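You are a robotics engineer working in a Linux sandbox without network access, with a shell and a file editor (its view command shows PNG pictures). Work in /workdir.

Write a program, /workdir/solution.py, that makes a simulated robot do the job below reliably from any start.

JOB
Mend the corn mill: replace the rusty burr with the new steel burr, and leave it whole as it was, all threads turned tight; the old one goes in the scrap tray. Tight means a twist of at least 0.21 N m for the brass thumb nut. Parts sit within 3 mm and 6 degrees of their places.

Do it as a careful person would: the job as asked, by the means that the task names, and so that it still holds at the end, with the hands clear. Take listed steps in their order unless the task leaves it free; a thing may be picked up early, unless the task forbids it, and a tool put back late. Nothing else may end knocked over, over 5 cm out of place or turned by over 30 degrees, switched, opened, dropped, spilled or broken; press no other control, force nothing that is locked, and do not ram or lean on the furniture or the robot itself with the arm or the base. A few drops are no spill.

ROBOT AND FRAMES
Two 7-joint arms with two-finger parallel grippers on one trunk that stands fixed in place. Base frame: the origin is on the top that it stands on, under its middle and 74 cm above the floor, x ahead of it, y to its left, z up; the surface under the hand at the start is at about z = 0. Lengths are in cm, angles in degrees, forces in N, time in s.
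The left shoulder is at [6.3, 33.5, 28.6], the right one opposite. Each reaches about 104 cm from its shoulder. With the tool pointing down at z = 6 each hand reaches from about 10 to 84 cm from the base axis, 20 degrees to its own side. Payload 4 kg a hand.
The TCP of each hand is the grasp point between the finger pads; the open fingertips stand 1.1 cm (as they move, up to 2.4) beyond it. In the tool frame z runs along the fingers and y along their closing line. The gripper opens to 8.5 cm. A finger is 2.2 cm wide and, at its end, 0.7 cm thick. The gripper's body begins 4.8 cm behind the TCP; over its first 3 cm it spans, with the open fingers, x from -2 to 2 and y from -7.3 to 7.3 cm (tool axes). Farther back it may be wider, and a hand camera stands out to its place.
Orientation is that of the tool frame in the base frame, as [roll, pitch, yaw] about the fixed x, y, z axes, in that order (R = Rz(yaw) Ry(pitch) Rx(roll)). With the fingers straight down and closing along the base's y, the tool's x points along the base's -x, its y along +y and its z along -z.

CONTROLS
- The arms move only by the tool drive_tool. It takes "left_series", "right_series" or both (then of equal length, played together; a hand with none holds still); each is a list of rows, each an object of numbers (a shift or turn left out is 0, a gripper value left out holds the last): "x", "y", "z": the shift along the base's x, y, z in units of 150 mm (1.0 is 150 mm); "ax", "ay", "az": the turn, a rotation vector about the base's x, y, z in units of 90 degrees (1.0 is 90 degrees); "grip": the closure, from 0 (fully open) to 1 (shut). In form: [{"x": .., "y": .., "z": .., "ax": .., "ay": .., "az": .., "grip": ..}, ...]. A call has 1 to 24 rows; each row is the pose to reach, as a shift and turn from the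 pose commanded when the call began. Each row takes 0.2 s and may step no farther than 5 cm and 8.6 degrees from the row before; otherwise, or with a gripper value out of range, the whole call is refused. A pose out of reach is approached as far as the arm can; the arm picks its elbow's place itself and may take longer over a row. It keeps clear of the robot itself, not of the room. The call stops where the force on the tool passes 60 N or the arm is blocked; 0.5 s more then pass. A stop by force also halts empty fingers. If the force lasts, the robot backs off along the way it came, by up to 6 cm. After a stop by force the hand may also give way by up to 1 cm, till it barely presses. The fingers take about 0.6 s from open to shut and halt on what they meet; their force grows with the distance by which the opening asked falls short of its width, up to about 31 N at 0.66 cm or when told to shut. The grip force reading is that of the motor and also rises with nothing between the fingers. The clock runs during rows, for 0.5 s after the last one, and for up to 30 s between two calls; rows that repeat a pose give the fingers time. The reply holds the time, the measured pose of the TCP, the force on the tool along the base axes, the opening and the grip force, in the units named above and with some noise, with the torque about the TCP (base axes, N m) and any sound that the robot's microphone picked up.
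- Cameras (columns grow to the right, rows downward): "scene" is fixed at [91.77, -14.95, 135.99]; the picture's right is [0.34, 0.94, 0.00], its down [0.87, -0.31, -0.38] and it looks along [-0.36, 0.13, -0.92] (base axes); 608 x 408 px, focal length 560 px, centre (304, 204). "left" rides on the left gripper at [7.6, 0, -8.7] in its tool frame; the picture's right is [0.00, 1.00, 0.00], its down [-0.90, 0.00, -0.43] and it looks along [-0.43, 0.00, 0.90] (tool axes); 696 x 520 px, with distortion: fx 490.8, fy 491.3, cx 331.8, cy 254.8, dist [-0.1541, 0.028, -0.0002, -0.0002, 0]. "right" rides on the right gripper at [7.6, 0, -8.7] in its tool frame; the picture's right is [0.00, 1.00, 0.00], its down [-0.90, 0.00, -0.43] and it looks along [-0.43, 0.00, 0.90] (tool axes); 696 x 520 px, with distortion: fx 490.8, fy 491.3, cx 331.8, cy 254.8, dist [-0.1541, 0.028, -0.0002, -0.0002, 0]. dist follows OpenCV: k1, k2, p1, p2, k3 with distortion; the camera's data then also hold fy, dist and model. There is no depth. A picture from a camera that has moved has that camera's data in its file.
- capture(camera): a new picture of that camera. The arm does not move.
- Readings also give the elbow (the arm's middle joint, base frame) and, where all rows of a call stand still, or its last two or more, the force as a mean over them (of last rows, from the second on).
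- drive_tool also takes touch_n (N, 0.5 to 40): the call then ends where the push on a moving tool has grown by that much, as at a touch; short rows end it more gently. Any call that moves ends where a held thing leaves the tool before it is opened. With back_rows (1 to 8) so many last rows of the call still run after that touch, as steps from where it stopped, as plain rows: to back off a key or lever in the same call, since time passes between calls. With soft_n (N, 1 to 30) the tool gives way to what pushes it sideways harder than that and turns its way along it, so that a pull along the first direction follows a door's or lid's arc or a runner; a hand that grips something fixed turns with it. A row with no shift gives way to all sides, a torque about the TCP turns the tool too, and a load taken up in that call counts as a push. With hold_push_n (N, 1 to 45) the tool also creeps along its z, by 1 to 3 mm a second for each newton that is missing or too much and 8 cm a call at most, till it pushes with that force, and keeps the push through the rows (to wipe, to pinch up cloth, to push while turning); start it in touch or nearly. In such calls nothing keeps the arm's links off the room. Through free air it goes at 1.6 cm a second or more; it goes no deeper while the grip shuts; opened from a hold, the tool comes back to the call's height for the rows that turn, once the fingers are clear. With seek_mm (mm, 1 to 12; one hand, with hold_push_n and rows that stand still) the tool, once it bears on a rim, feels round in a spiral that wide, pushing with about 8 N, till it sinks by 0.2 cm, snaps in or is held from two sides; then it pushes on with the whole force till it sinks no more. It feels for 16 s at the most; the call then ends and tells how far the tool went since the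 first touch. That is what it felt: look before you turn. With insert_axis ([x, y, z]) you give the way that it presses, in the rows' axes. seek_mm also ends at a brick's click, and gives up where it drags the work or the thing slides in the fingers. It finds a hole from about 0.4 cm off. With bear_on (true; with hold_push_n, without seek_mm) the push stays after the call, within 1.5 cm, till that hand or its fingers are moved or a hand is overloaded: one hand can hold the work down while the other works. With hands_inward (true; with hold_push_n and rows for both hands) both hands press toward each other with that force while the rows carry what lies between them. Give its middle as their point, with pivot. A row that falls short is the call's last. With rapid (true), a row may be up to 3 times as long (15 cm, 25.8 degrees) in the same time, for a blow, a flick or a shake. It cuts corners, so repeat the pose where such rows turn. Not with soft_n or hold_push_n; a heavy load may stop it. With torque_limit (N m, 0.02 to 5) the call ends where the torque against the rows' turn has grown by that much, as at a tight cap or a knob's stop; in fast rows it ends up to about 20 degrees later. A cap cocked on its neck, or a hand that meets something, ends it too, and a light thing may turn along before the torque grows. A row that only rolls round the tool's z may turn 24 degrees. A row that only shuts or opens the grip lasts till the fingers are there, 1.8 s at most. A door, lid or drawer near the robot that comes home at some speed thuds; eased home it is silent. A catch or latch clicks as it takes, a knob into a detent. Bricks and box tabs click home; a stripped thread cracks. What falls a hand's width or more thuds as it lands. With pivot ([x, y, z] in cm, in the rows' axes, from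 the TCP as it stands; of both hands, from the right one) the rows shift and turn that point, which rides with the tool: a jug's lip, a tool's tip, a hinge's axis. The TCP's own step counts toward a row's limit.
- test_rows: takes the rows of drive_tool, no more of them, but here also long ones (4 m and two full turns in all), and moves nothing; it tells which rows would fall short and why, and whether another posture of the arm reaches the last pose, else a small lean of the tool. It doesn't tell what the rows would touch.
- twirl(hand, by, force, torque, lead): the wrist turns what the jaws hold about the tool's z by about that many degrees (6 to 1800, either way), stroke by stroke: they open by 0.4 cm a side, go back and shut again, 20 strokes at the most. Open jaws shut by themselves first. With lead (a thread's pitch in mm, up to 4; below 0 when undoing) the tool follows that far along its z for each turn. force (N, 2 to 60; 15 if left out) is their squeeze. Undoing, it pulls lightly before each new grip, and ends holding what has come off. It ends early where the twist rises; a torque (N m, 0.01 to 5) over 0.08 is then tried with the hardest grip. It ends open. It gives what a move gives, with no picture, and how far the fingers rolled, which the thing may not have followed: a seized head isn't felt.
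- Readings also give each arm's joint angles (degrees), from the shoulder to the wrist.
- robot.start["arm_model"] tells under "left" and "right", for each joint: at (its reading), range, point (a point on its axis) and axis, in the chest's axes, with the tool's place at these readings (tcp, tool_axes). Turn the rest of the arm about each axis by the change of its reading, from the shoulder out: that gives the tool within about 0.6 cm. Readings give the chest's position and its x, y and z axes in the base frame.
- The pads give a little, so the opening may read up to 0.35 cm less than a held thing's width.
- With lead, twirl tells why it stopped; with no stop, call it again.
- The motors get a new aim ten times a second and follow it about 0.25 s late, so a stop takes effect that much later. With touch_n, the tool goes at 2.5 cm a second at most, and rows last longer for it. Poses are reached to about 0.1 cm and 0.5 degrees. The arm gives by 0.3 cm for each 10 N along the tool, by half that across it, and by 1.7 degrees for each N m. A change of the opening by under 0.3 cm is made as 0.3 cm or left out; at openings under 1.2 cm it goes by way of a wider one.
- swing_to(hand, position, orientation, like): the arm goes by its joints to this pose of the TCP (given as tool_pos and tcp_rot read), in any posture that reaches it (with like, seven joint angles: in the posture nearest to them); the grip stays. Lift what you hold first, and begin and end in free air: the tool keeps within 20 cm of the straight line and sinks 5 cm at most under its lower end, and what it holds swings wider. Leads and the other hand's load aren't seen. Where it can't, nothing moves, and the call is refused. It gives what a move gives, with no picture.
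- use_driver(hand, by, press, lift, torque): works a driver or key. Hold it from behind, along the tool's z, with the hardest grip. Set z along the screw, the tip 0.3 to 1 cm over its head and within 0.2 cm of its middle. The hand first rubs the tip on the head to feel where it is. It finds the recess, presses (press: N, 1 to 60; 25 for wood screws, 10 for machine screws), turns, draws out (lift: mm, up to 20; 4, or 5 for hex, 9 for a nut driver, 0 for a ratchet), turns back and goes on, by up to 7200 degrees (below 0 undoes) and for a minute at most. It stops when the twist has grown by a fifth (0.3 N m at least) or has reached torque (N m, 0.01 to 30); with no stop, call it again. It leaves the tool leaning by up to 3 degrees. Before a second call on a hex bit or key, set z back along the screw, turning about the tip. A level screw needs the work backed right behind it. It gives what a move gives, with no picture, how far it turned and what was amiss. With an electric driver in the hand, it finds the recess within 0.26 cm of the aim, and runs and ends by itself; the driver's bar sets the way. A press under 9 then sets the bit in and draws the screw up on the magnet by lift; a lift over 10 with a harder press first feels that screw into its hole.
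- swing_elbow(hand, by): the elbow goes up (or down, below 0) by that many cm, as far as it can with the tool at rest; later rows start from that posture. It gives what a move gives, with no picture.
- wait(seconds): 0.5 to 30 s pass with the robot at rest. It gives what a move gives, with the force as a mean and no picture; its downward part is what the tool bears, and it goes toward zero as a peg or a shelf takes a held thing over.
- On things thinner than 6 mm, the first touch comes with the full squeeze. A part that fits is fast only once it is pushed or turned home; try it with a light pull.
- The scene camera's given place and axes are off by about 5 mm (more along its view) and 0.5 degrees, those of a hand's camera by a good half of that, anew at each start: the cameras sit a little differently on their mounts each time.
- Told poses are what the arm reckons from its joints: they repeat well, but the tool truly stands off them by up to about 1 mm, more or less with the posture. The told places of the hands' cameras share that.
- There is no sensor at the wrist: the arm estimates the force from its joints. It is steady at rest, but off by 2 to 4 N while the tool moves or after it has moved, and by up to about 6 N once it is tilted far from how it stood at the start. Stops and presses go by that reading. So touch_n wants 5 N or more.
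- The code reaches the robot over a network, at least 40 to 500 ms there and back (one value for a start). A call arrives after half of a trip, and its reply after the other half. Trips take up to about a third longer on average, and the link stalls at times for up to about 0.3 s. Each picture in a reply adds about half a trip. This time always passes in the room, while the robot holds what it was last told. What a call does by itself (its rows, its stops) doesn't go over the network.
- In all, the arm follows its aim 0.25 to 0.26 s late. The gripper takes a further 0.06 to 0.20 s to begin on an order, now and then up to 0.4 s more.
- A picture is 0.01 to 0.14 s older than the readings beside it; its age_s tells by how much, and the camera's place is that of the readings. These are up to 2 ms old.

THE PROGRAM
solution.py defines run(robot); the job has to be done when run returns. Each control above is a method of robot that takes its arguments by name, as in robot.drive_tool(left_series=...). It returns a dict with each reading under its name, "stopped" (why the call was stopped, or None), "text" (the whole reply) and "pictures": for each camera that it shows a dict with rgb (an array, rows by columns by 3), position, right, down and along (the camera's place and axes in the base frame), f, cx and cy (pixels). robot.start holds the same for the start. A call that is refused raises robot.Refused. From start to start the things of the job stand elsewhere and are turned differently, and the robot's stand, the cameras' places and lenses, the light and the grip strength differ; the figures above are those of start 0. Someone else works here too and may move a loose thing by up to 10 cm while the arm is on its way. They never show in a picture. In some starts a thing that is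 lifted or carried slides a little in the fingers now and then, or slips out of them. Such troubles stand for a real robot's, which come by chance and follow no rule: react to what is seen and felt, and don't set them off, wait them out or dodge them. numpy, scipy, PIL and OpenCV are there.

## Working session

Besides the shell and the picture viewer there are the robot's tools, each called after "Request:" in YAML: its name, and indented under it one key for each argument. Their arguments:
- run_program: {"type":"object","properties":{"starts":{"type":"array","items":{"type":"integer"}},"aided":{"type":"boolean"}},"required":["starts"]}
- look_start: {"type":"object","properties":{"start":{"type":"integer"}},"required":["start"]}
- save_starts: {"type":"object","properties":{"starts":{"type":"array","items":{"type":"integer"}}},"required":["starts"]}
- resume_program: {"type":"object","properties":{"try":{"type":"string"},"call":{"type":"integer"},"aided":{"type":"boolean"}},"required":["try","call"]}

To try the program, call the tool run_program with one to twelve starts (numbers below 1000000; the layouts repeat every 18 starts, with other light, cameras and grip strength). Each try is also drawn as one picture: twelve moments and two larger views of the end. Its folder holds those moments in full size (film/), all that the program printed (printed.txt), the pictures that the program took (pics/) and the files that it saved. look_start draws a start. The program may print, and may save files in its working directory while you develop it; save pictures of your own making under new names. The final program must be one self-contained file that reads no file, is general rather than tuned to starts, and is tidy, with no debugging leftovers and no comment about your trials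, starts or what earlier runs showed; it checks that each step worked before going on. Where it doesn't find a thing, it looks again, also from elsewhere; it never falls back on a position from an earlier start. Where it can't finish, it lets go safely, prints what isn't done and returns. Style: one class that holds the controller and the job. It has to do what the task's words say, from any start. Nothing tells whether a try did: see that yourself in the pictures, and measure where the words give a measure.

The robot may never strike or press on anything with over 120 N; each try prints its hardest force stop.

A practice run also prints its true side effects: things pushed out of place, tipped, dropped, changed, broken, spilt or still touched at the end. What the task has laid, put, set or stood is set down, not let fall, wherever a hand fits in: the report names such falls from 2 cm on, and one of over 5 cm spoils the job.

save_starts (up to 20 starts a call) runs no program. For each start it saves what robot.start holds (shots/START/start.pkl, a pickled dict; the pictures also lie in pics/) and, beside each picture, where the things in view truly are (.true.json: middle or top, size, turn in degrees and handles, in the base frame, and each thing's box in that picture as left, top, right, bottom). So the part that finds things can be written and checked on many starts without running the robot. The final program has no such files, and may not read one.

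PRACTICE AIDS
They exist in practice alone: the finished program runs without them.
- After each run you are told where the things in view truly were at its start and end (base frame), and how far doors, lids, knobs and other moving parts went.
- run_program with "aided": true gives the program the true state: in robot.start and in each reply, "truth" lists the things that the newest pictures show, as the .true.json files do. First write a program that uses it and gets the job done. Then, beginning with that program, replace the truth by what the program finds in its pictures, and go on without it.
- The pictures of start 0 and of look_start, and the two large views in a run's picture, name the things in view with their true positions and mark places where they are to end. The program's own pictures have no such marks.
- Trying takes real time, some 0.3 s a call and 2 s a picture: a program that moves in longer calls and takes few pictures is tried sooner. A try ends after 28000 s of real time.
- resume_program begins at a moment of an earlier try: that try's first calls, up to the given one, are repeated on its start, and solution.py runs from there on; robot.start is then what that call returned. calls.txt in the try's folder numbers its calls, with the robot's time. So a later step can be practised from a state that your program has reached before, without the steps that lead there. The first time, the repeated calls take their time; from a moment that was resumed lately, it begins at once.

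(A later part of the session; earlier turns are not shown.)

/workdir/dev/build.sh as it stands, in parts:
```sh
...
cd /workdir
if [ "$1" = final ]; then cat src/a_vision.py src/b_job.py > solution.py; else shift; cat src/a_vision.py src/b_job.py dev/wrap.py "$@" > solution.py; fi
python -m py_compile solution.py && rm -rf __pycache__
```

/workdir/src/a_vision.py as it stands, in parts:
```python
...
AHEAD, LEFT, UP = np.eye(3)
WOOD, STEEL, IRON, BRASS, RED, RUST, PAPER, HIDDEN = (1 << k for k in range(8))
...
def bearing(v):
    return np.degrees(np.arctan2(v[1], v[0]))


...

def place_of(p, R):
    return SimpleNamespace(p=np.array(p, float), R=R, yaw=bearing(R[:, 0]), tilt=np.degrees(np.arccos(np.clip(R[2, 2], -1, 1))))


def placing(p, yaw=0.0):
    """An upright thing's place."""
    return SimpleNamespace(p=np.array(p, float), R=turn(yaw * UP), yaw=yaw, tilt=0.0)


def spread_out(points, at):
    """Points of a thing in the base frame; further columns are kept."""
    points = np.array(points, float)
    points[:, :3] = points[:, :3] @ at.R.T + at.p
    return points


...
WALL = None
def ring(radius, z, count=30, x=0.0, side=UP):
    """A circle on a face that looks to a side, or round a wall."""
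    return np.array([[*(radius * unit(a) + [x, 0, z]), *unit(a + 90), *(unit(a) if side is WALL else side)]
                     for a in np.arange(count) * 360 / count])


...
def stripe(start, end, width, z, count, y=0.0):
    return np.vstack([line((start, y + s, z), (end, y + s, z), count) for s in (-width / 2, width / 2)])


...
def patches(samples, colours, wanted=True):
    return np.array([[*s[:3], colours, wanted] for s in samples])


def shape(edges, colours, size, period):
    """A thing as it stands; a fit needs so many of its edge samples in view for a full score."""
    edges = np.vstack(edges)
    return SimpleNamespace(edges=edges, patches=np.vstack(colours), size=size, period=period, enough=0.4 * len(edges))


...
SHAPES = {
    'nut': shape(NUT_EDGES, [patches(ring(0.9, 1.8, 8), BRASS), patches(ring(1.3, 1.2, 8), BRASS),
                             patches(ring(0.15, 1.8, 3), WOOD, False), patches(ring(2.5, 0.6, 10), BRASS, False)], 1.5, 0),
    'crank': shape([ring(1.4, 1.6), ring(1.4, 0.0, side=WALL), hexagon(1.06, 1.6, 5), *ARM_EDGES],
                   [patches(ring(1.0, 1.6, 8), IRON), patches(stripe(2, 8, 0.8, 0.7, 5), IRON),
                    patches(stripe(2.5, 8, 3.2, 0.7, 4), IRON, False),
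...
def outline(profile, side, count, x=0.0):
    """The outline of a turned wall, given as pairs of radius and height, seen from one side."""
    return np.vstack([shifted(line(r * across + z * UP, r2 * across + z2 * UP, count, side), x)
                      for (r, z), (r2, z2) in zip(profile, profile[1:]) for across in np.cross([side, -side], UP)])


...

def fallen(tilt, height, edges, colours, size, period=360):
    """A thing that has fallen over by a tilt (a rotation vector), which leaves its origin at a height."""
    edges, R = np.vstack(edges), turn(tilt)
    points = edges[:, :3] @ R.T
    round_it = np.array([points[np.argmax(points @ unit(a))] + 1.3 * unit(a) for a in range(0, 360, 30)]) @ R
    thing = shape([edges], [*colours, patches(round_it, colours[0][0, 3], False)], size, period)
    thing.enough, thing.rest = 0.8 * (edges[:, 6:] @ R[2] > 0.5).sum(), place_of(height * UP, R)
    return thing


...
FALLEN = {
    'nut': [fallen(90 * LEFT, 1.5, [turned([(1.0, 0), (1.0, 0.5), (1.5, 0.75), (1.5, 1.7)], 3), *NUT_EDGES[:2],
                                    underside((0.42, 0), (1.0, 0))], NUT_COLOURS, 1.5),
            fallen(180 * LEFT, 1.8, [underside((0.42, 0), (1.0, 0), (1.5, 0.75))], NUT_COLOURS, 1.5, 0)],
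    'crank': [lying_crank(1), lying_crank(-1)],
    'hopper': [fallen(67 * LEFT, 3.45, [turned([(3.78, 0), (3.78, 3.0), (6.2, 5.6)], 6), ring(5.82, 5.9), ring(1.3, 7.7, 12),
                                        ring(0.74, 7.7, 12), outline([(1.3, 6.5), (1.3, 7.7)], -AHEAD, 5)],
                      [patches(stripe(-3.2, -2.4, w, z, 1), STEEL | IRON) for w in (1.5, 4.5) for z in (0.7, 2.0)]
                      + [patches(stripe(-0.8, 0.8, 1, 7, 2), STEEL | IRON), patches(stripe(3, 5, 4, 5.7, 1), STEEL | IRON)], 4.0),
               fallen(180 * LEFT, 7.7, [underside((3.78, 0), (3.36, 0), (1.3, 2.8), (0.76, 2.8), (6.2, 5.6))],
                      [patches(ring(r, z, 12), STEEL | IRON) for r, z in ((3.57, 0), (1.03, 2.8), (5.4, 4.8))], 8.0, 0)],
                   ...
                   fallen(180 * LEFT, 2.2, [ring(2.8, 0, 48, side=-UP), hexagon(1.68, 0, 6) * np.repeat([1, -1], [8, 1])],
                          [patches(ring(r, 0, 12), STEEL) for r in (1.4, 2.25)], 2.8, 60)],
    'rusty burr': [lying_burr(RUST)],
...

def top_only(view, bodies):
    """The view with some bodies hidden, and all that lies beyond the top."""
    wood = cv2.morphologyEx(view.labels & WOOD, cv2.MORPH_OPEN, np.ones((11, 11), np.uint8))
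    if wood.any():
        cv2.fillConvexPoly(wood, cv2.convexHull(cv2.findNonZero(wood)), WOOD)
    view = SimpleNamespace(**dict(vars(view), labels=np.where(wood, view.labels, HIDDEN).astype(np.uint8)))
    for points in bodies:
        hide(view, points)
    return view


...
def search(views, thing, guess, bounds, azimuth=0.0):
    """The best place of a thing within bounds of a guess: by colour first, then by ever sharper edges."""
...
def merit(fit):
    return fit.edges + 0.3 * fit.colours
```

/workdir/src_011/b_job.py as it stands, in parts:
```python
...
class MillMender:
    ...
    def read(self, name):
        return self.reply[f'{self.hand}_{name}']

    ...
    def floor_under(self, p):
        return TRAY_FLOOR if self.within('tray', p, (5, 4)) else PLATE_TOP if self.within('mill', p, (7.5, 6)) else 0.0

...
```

View /workdir/view/a.png

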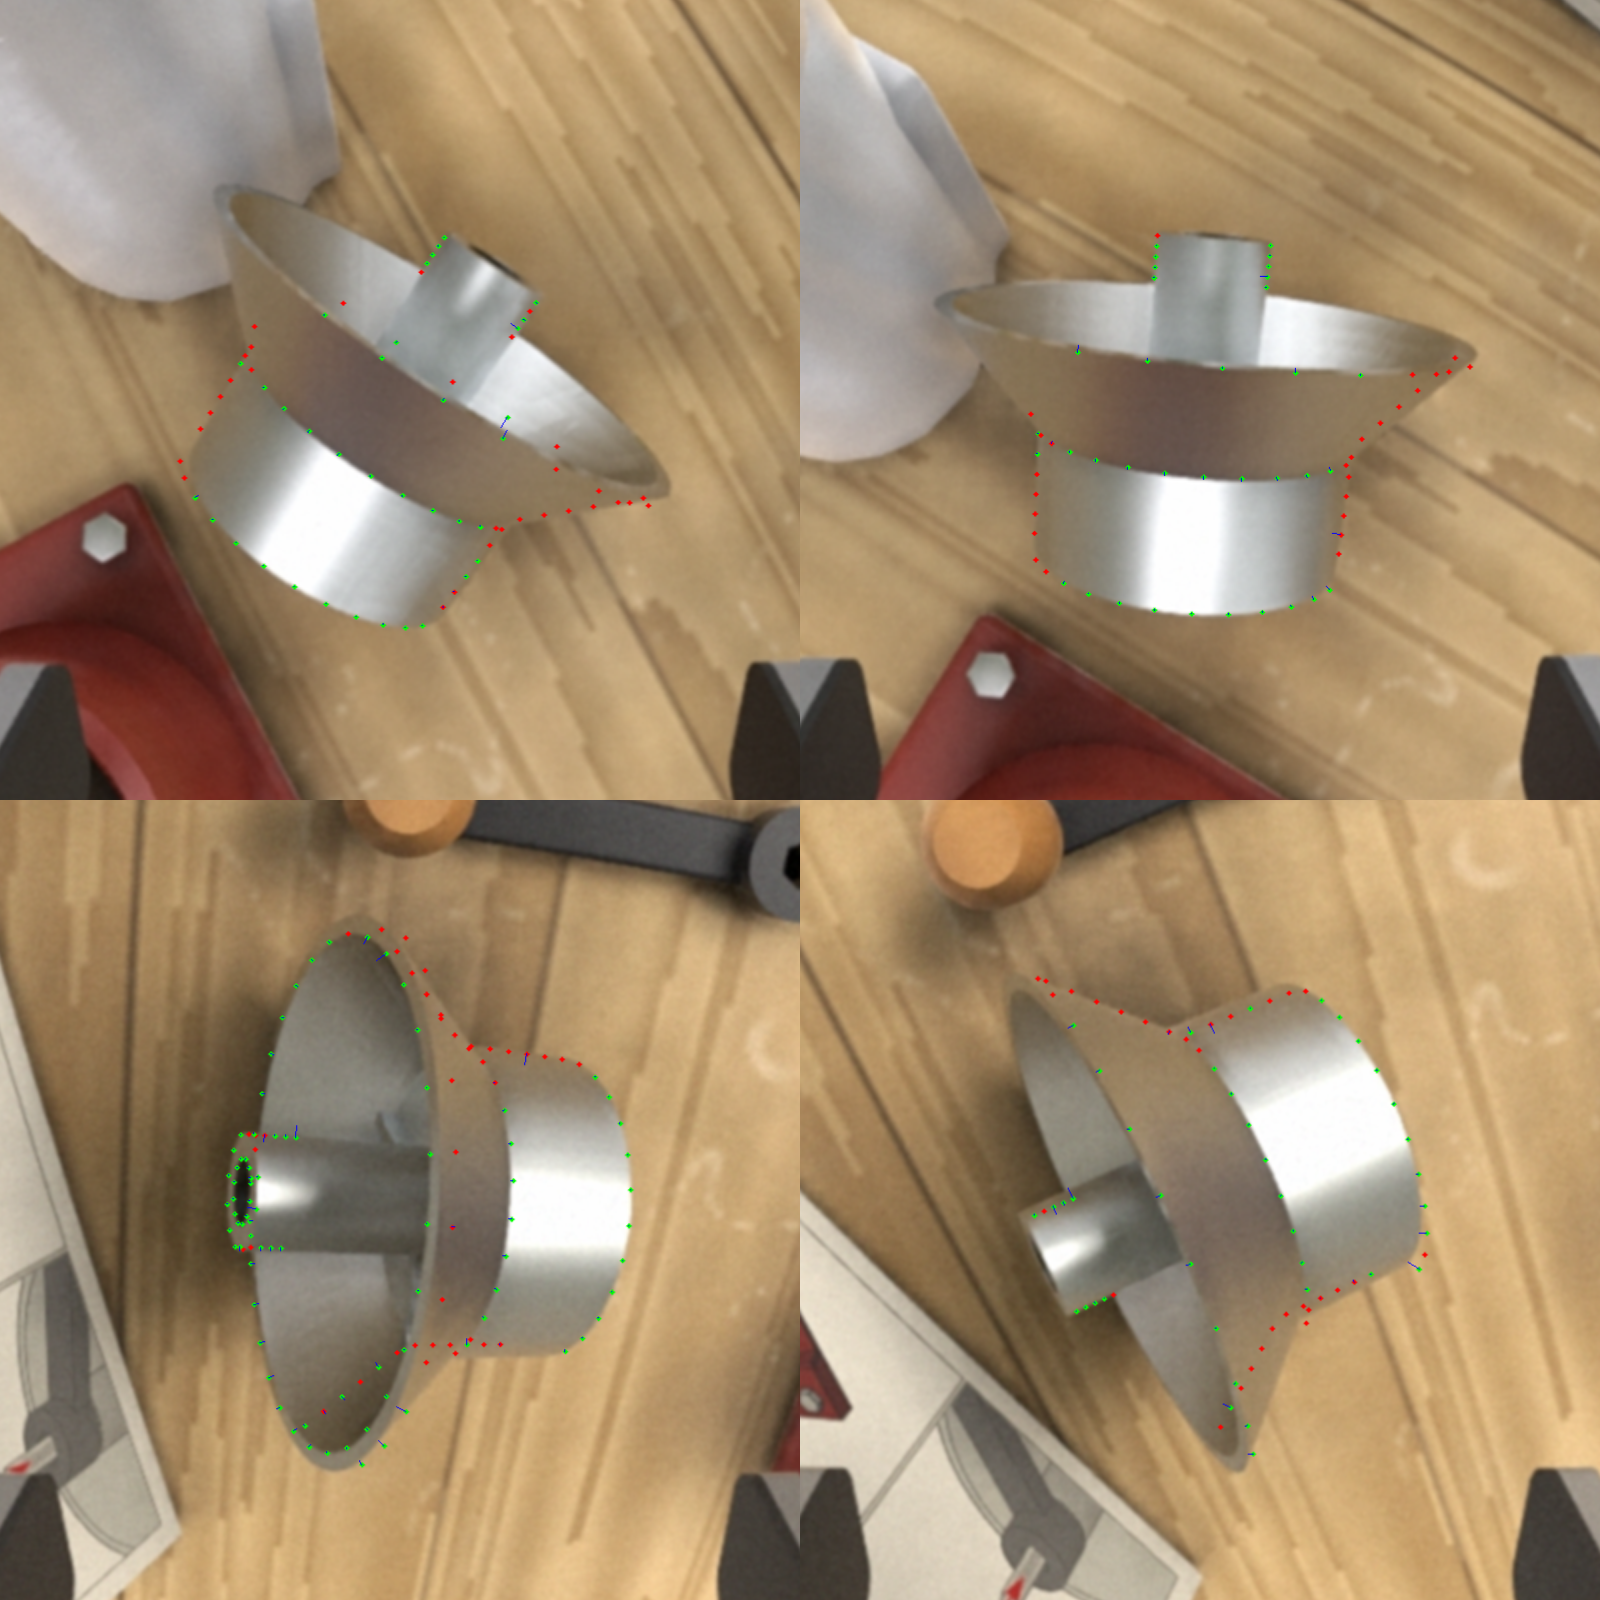

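```bash
cd /workdir && python - <<'E'
s=open('src/a_vision.py').read()
a=s.index("    'hopper': [fallen(67"); b=s.index("                      [patches(stripe(-3.2")
s=s[:a]+"""    'hopper': [fallen(68 * LEFT, 3.4, [*(ring(r, z, 48, side=WALL)[17:32] for r, z in ((3.78, 0), (3.78, 3.0), (5.9, 5.85))),
                                       ring(5.82, 5.9, 20), ring(0.74, 7.7, 12), outline([(1.3, 6.5), (1.3, 7.7)], -AHEAD, 5)],
"""+s[b:]
s=s.replace("fallen(180 * LEFT, 7.7,","fallen(180 * LEFT, 7.5,")
open('src/a_vision.py','w').write(s)
E
cd dev; python t_fall.py hopper | sed 's/array//'
```

```text
start46 101 hopper 0: 0.09 0.57 > 0.16 0.43 | 68: 0.64 0.86 > 0.68 0.86 | 180: 0.16 0.52 > 0.17 0.41 => 68 z3.40 (67, ([ 0.1, -0.2, -0.2])) 2s
start46 103 hopper 0: 0.14 0.43 > 0.12 0.43 | 68: 0.52 0.89 > 0.54 0.89 | 180: 0.14 0.56 > 0.17 0.62 => 68 z3.40 (67, ([ 0.2, -0.2, -0.2])) 2s
start46 106 hopper 0: 0.11 0.42 > 0.12 0.37 | 68: 0.54 0.86 > 0.57 0.86 | 180: 0.07 0.51 > 0.06 0.59 => 68 z3.40 (67, ([ 0.1, -0.2, -0.2])) 2s
start46 108 hopper 0: 0.10 0.54 > 0.05 0.55 | 68: 0.69 0.79 > 0.80 0.79 | 180: 0.11 0.70 > 0.12 0.73 => 68 z3.25 (67, ([ 0.1, -0.2, -0.3])) 3s
start46 110 hopper 0: 0.21 0.21 > 0.21 0.21 | 68: 0.57 0.79 > 0.63 0.79 | 180: 0.07 0.39 > 0.10 0.47 => 68 z3.40 (67, ([ 0.1, -0.2, -0.2])) 3s
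start47 118 hopper 0: 0.11 0.43 > 0.09 0.43 | 68: 0.15 0.43 > 0.14 0.43 | 180: 0.12 0.57 > 0.11 0.57 => 180 z7.50 (69, ([-12.5,   3.4,  -1.3])) 2s
start47 120 hopper 0: 0.27 0.19 > 0.25 0.27 | 68: 0.70 0.86 > 0.74 0.86 | 180: 0.22 0.34 > 0.22 0.34 => 68 z3.40 (69, ([ 0. ,  0. , -0.1])) 2s
start47 123 hopper 0: 0.06 0.55 > 0.08 0.50 | 68: 0.52 0.86 > 0.73 0.86 | 180: 0.11 0.52 > 0.24 0.50 => 69 z3.29 (69, ([-0.1, -0. , -0.2])) 3s
start47 125 hopper 0: 0.11 0.33 > 0.13 0.34 | 68: 0.72 0.80 > 0.72 0.80 | 180: 0.07 0.53 > 0.09 0.34 => 68 z3.40 (69, ([ 0. ,  0.1, -0.1])) 3s
start47 127 hopper 0: 0.14 0.40 > 0.09 0.46 | 68: 0.58 0.86 > 0.57 0.86 | 180: 0.06 0.50 > 0.10 0.66 => 68 z3.40 (69, ([-0.1,  0.1, -0.1])) 3s
start42 122 hopper 0: 0.18 0.43 > 0.24 0.36 | 68: 0.15 0.86 > 0.14 0.86 | 180: 0.13 0.64 > 0.10 0.80 => 68 z3.40 (180, ([ 8.1, -2.7,  1. ])) 2s
start42 127 hopper 0: 0.22 0.39 > 0.26 0.50 | 68: 0.25 0.60 > 0.29 0.57 | 180: 0.65 0.89 > 0.68 0.89 => 180 z7.50 (180, ([-0. , -0. , -0.1])) 3s
start42 129 hopper 0: 0.04 0.50 > 0.03 0.50 | 68: 0.16 0.40 > 0.19 0.40 | 180: 0.62 0.78 > 0.67 0.78 => 180 z7.50 (180, ([ 0.1, -0.1, -0.1])) 3s
start42 131 hopper 0: 0.15 0.50 > 0.26 0.50 | 68: 0.23 0.75 > 0.24 0.80 | 180: 0.66 0.89 > 0.72 0.89 => 180 z7.50 (180, ([-0. , -0. , -0.1])) 3s
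start39 102 hopper 0: 0.20 0.69 > 0.27 0.64 | 68: 0.16 0.79 > 0.14 0.79 | 180: 0.39 0.75 > 0.55 0.78 => 177 z7.20 (180, ([0.7, 0.9, 1.7])) 3s
start39 107 hopper 0: 0.27 0.42 > 0.22 0.50 | 68: 0.17 0.86 > 0.15 0.86 | 180: 0.35 0.41 > 0.71 0.81 => 179 z5.43 (180, ([ 0. , -0. , -0.1])) 3s
start39 109 hopper 0: 0.28 0.54 > 0.21 0.54 | 68: 0.36 0.79 > 0.43 0.66 | 180: 0.33 0.44 > 0.70 0.86 => 179 z5.44 (180, ([ 0. , -0. , -0.1])) 3s
start39 111 hopper 0: 0.25 0.36 > 0.24 0.32 | 68: 0.08 0.86 > 0.13 0.76 | 180: 0.37 0.53 > 0.68 0.78 => 180 z5.43 (180, ([-0. , -0. , -0.1])) 3s
start38 124 hopper 0: 0.44 0.93 > 0.79 0.86 | 68: 0.22 0.79 > 0.36 0.86 | 180: 0.34 0.86 > 0.51 0.89 => 8 z0.43 (9, ([-0.1, -0. , -0.1])) 2s
start38 126 hopper 0: 0.40 0.89 > 0.79 0.82 | 68: 0.22 0.56 > 0.27 0.74 | 180: 0.33 0.89 > 0.49 0.89 => 8 z0.47 (9, ([-0. , -0.1, -0. ])) 2s
start38 129 hopper 0: 0.31 0.93 > 0.77 0.86 | 68: 0.12 0.88 > 0.22 0.75 | 180: 0.16 0.57 > 0.38 0.78 => 8 z0.46 (9, ([-0.1, -0.1, -0. ])) 3s
start38 131 hopper 0: 0.31 0.93 > 0.79 0.89 | 68: 0.26 0.92 > 0.25 0.92 | 180: 0.14 0.47 > 0.35 0.83 => 9 z0.53 (9, ([-0., -0.,  0.])) 3s
start37 103 hopper 0: 0.82 0.92 > 0.83 0.92 | 68: 0.19 0.00 > 0.33 0.00 | 180: 0.41 0.81 > 0.54 0.81 => 0 z0.00 (0, ([-0. , -0.1,  0.1])) 2s
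start37 105 hopper 0: 0.87 1.00 > 0.87 1.00 | 68: 0.20 0.59 > 0.23 0.59 | 180: 0.33 0.89 > 0.54 0.92 => 0 z0.00 (0, ([ 0. , -0. ,  0.1])) 2s
start37 108 hopper 0: 0.87 1.00 > 0.88 1.00 | 68: 0.17 0.67 > 0.22 0.86 | 180: 0.16 0.83 > 0.46 0.83 => 0 z0.00 (0, ([ 0. , -0. ,  0.1])) 2s
start37 110 hopper 0: 0.89 1.00 > 0.91 1.00 | 68: 0.14 0.68 > 0.13 0.68 | 180: 0.15 0.94 > 0.50 1.00 => 0 z0.00 (0, ([0., 0., 0.])) 2s
```

```bash
cd /workdir && grep -h "fit steel burr" runs/01[01]_*/trace.txt | grep -v NO | awk '{for(i=1;i<=NF;i++) if($i ~ /^e[01]\./) print substr($i,2)}' | sort -n | awk '{a[NR]=$1} END{print NR, a[1],a[2],a[3],a[int(NR*.05)],a[int(NR*.1)],a[int(NR*.25)],a[int(NR*.5)]}'; grep -n "hopper" runs/011_start28/trace.txt | tail -30 | cut -c1-230; grep SPOT runs/011_start28/trace.txt; grep "fit mill\|fit leaf\|fit tray" runs/011_start28/trace.txt | head
```

```text
212 0.67 0.68 0.68 0.71 0.73 0.86 0.91
109:85 PIC lay_aside.take.gauge:hopper
110:      fit hopper [16.87 -17.07 6.13] yaw 89.9 tilt 0.0 e0.69 c0.76 ERR -0.03 -0.07 -0.02 yaw -0.1 true tilt 0
111:86 t165 lay_aside.take.lift.move:hopper  [16.95 -17.03 26.83 | -82 0.3 0.0] F-0 0 -2 Mz-0.21 w2.57 J92 30 26 75 -13 77 15 e65  
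112:87 t167 lay_aside.carry.travel.move:hopper  [-2.09 -16.11 11.26 | -127 0.7 -0.1] F0 -0 -0 Mz0.0 w2.57 J106 37 12 93 -10 50 36 e62  
113:88 PIC lay_aside.set_down.gauge:hopper
114:      fit hopper [-2.11 -16.14 3.45] yaw 45.2 tilt 0.4 e0.69 c0.81 ERR -0.11 -0.04 -0.10 yaw 0.2 true tilt 0
115:89 t169 lay_aside.set_down.move:hopper  [-2.08 -16.00 10.80 | -127 0.7 -0.2] F-1 0 0 Mz0.03 w2.57 J106 37 11 94 -10 50 36 e62  
116:90 t171 lay_aside.set_down.lower.move:hopper  [-2.10 -16.07 7.73 | -127 0.8 -0.1] F0 0 2 Mz-0.07 w2.57 J106 40 10 95 -10 45 36 e61 stopped in row 6 (left hand): the force on the tool changed by as much as was asked; the comman
117:91 PIC lay_aside.set_down.lower.gauge:hopper
118:      fit hopper [-2.20 -16.14 -0.07] yaw 45.3 tilt 0.5 e0.73 c0.81 ERR -0.10 -0.14 -0.02 yaw 0.3 true tilt 0
119:92 t172 lay_aside.set_down.let_go.jaws:hopper  [-2.10 -16.07 7.73 | -127 0.8 -0.1] F1 0 2 Mz-0.06 w4.0 J106 40 10 95 -10 45 36 e61  
120:93 t174 lay_aside.set_down.let_go.move:hopper  [-2.10 -16.03 14.77 | -127 0.8 -0.1] F-0 -2 1 Mz-0.07 w4.0 J106 34 11 91 -8 55 34 e64  
121:94 PIC lay_aside.set_down.let_go.confirm:hopper
122:      fit hopper [-2.22 -16.14 0.00] yaw 45.1 tilt 0.0 e0.79 c1.00 ERR -0.12 -0.14 0.05 yaw 0.1 true tilt 0
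220:165 t262 install.take.reach_for.travel.move:hopper  [-2.26 -16.19 14.85 | -7 0.3 0.0] F1 -1 2 Mz-0.09 w4.97 J101 34 2 90 -1 56 -92 e63  
221:166 PIC install.take.reach_for.confirm:hopper
222:      fit hopper [-2.14 -16.06 0.00] yaw 44.9 tilt 0.0 e0.82 c1.00 ERR -0.04 -0.06 0.05 yaw -0.1 true tilt 0
223:167 t263 install.take.reach_for.move:hopper  [-2.17 -16.08 10.31 | -7 -0.0 0.1] F1 -0 2 Mz-0.03 w3.97 J100 38 1 93 -1 49 -91 e62  
224:168 PIC install.take.reach_for.confirm:hopper
225:      fit hopper [-2.97 -23.78 0.00] yaw 45.0 tilt 0.0 e0.73 c0.78 ERR -0.07 0.02 0.05 yaw -0.0 true tilt 0
226:!!! Trouble: the hopper has moved
228:170 t268 install.take.reach_for.travel.regroup.move:hopper  [2.60 -16.37 40.99 | -7 -0.0 0.0] F-2 1 2 Mz-0.06 w3.97 J95 26 2 54 -1 100 -86 e66  
229:171 t273 install.take.reach_for.travel.regroup.swing_over:hopper swing_to [16.84 -9.12 45.92 | -76 25.0 0.0] F-2 -2 3 Mz-0.09 w3.97 J71 -1 -4 85 -0 71 1 e71  
231:172 t275 install.take.reach_for.travel.regroup.swing_over:hopper swing_to [16.93 -9.06 46.03 | -76 25.0 0.0] F-2 -2 3 Mz-0.2 w3.97 J71 -1 -4 85 -0 71 1 e71  
233:173 t276 install.take.reach_for.travel.regroup.swing_over:hopper swing_to [16.92 -9.07 46.02 | -76 25.0 0.0] F-2 -2 3 Mz-0.17 w3.97 J71 -1 -4 85 -0 71 1 e71  
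235:174 t277 install.take.reach_for.travel.regroup.swing_over:hopper swing_to [16.92 -9.07 46.03 | -76 25.0 0.0] F-2 -2 3 Mz-0.18 w3.97 J71 -1 -4 85 -0 71 1 e71  
237:175 t278 install.take.reach_for.travel.regroup.swing_over:hopper swing_to [16.92 -9.07 46.03 | -76 25.0 0.0] F-2 -2 3 Mz-0.18 w3.97 J71 -1 -4 85 -0 71 1 e71  
239:176 t279 install.take.reach_for.travel.regroup.swing_over:hopper swing_to [16.92 -9.07 46.03 | -76 25.0 0.0] F-2 -2 3 Mz-0.18 w3.97 J71 -1 -4 85 -0 71 1 e71  
241:177 t280 install.take.reach_for.travel.regroup.swing_over:hopper swing_to [16.92 -9.07 46.03 | -76 25.0 0.0] F-2 -2 3 Mz-0.18 w3.97 J71 -1 -4 85 -0 71 1 e71  
243:!!! Not done: fit the hopper, fit the crank, screw the nut on, tighten the nut, check the work.
   SPOT hopper -2 -16 0 90
   SPOT crank 28 -4 0 90
   SPOT nut 28 -26 0 90
   SPOT steel burr 22 -4 0 90
      fit mill [15.55 -16.55 0.00] yaw 89.7 tilt 0.0 e0.66 c0.74 ERR -1.45 0.45 0.00 yaw -0.3 true tilt 0.0
      fit leaflet [-9.22 -70.21 0.00] yaw -63.6 tilt 0.0 e0.73 c0.54
      fit mill [16.60 -17.04 0.00] yaw 89.9 tilt 0.0 e0.61 c0.72 ERR -0.40 -0.04 0.00 yaw -0.1 true tilt 0.0
      fit leaflet [-9.03 -70.23 0.00] yaw -75.1 tilt 0.0 e0.07 c0.04 NO
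      fit leaflet [-4.44 -69.39 0.00] yaw -85.7 tilt 0.0 e0.46 c0.74
      fit mill [16.91 -17.06 -0.04] yaw 90.0 tilt 0.0 e0.61 c0.73 ERR -0.09 -0.06 -0.04 yaw 0.0 true tilt 0.0 mount -0.23 -0.20 -0.04 -0.16 -0.07 -0.15
      fit tray [14.51 9.72 0.00] yaw 101.5 tilt 0.0 e0.93 c1.00 ERR -0.09 -0.08 0.00 yaw 0.5 true tilt 0.0
      fit tray [14.51 9.73 0.00] yaw 101.4 tilt 0.0 e0.80 c0.86 ERR -0.09 -0.07 0.00 yaw 0.4 true tilt 0.0
      fit tray [14.53 9.65 0.00] yaw 101.9 tilt 0.0 e0.83 c0.86 ERR -0.07 -0.15 0.00 yaw 0.9 true tilt 0.0
```

```bash
cd /workdir && python - <<'E'
s=open('src/a_vision.py').read()
def rep(a,b,n=1):
    global s
    assert s.count(a)>=1,a
    s=s.replace(a,b) if n==0 else s.replace(a,b,n)
rep("""def place_of(p, R):
    return SimpleNamespace(p=np.array(p, float), R=R, yaw=bearing(R[:, 0]), tilt=np.degrees(np.arccos(np.clip(R[2, 2], -1, 1))))
""","""def place_of(p, R):
    \"\"\"A thing's place; its yaw is told by an axis that lies about level.\"\"\"
    yaw = bearing(R[:, 0]) if abs(R[2, 0]) < 0.6 else bearing(R[:, 1]) - 90
    return SimpleNamespace(p=np.array(p, float), R=R, yaw=yaw, tilt=np.degrees(np.arccos(np.clip(R[2, 2], -1, 1))))
""")
rep("""def spread_out(points, at):""","""def on_its_side(at):
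    return 45 < at.tilt < 135


def spread_out(points, at):""")
rep("""    return SimpleNamespace(edges=edges, patches=np.vstack(colours), size=size, period=period, enough=0.4 * len(edges))""",
"""    return SimpleNamespace(edges=edges, patches=np.vstack(colours), size=size, period=period,
                           enough=0.4 * len(edges), rest=placing((0, 0, 0)))""")
rep("fallen(68 * LEFT, 3.4,","fallen(68 * LEFT, 3.55,")
rep("""def fallen(tilt, height, edges, colours, size, period=360):
    \"\"\"A thing that has fallen over by a tilt (a rotation vector), which leaves its origin at a height.\"\"\"""",
"""def fallen(tilt, height, edges, colours, size, period=360, enough=0.8):
    \"\"\"A thing that has fallen over by a tilt (a rotation vector), which leaves its origin at a height.\"\"\"""")
rep("thing.enough, thing.rest = 0.8 * (edges","thing.enough, thing.rest = enough * (edges")
rep("""[patches(ring(r, 0, 12), STEEL) for r in (1.4, 2.25)], 2.8, 60)],""","""[patches(ring(r, 0, 12), STEEL) for r in (1.4, 2.25)], 2.8, 60, enough=1.4)],""")
rep("""def top_only(view, bodies):
    \"\"\"The view with some bodies hidden, and all that lies beyond the top.\"\"\"""","""def top_only(view, bodies):
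    \"\"\"The view with some convex bodies hidden, and all that lies beyond the top.\"\"\"""")
s+='''

def best_lie(view, name, guess, reach, floor_under):
    """The best fit of a part that has fallen, over all the ways in which it can come to lie or lean."""
    fits = []
    for thing in (SHAPES[name], *FALLEN[name]):
        fit = search([view], thing, place_of(guess.p + thing.rest.p, thing.rest.R), [reach, reach, 0, 0, 0, 180])
        fit.p[2] = thing.rest.p[2] + floor_under(fit.p)
        flat = search([view], thing, fit, [thing.size, thing.size, 0, 0, 0, 180])
        for rise in (thing.size / 4, 0):
            leaning = search([view], thing, flat, [1.5, 1.5, rise, 20, 20, 10])
            if leaning.p[2] > flat.p[2] - 0.2:
                break
        fits.append(leaning if merit(leaning) > merit(flat) + 0.1 else flat)
    return max(fits, key=merit)
'''
open('src/a_vision.py','w').write(s)
E
tail -30 src/a_vision.py | head -12; head -8 src/b_job.py
```

```text
        score = (colour_score(views, thing, p, R) + edge_score(views, thing, p, R, 0.6 * step)).reshape(len(x), -1)
        order = np.argsort(-score.max(axis=1))[:keep]
        parents = x[order, score.argmax(axis=1)[order]]
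        noise = random.normal(size=(keep, 640 // keep, 6)) * np.minimum(step * scale, bounds / 2)
        noise[:, 0] = 0
        x, step = np.clip(parents[:, None] + noise, -bounds, bounds), 0.65 * step
    fits = [refine(views, thing, guess, bounds / 2, azimuth, first, reaches=(8, 5, 3, 2, 2)) for first in parents]
    best = max(fits, key=merit)
    spun = np.array([[*best.x[:5], yaw] for yaw in np.arange(-bounds[5], bounds[5] + 1)])
    first = spun[np.argmax(edge_score(views, thing, *displaced(guess, spun, azimuth), 0.03))]
    return max(best, refine(views, thing, guess, bounds / 2, azimuth, first), key=merit)



def plausible(fit):
    return fit.edges > 0.38 and fit.colours > 0.4


# ---------------------------------------------------------------- the hand, the parts and the room they need
# A post is [x, y, top, radius]; a ball is [x, y, z, radius].
```

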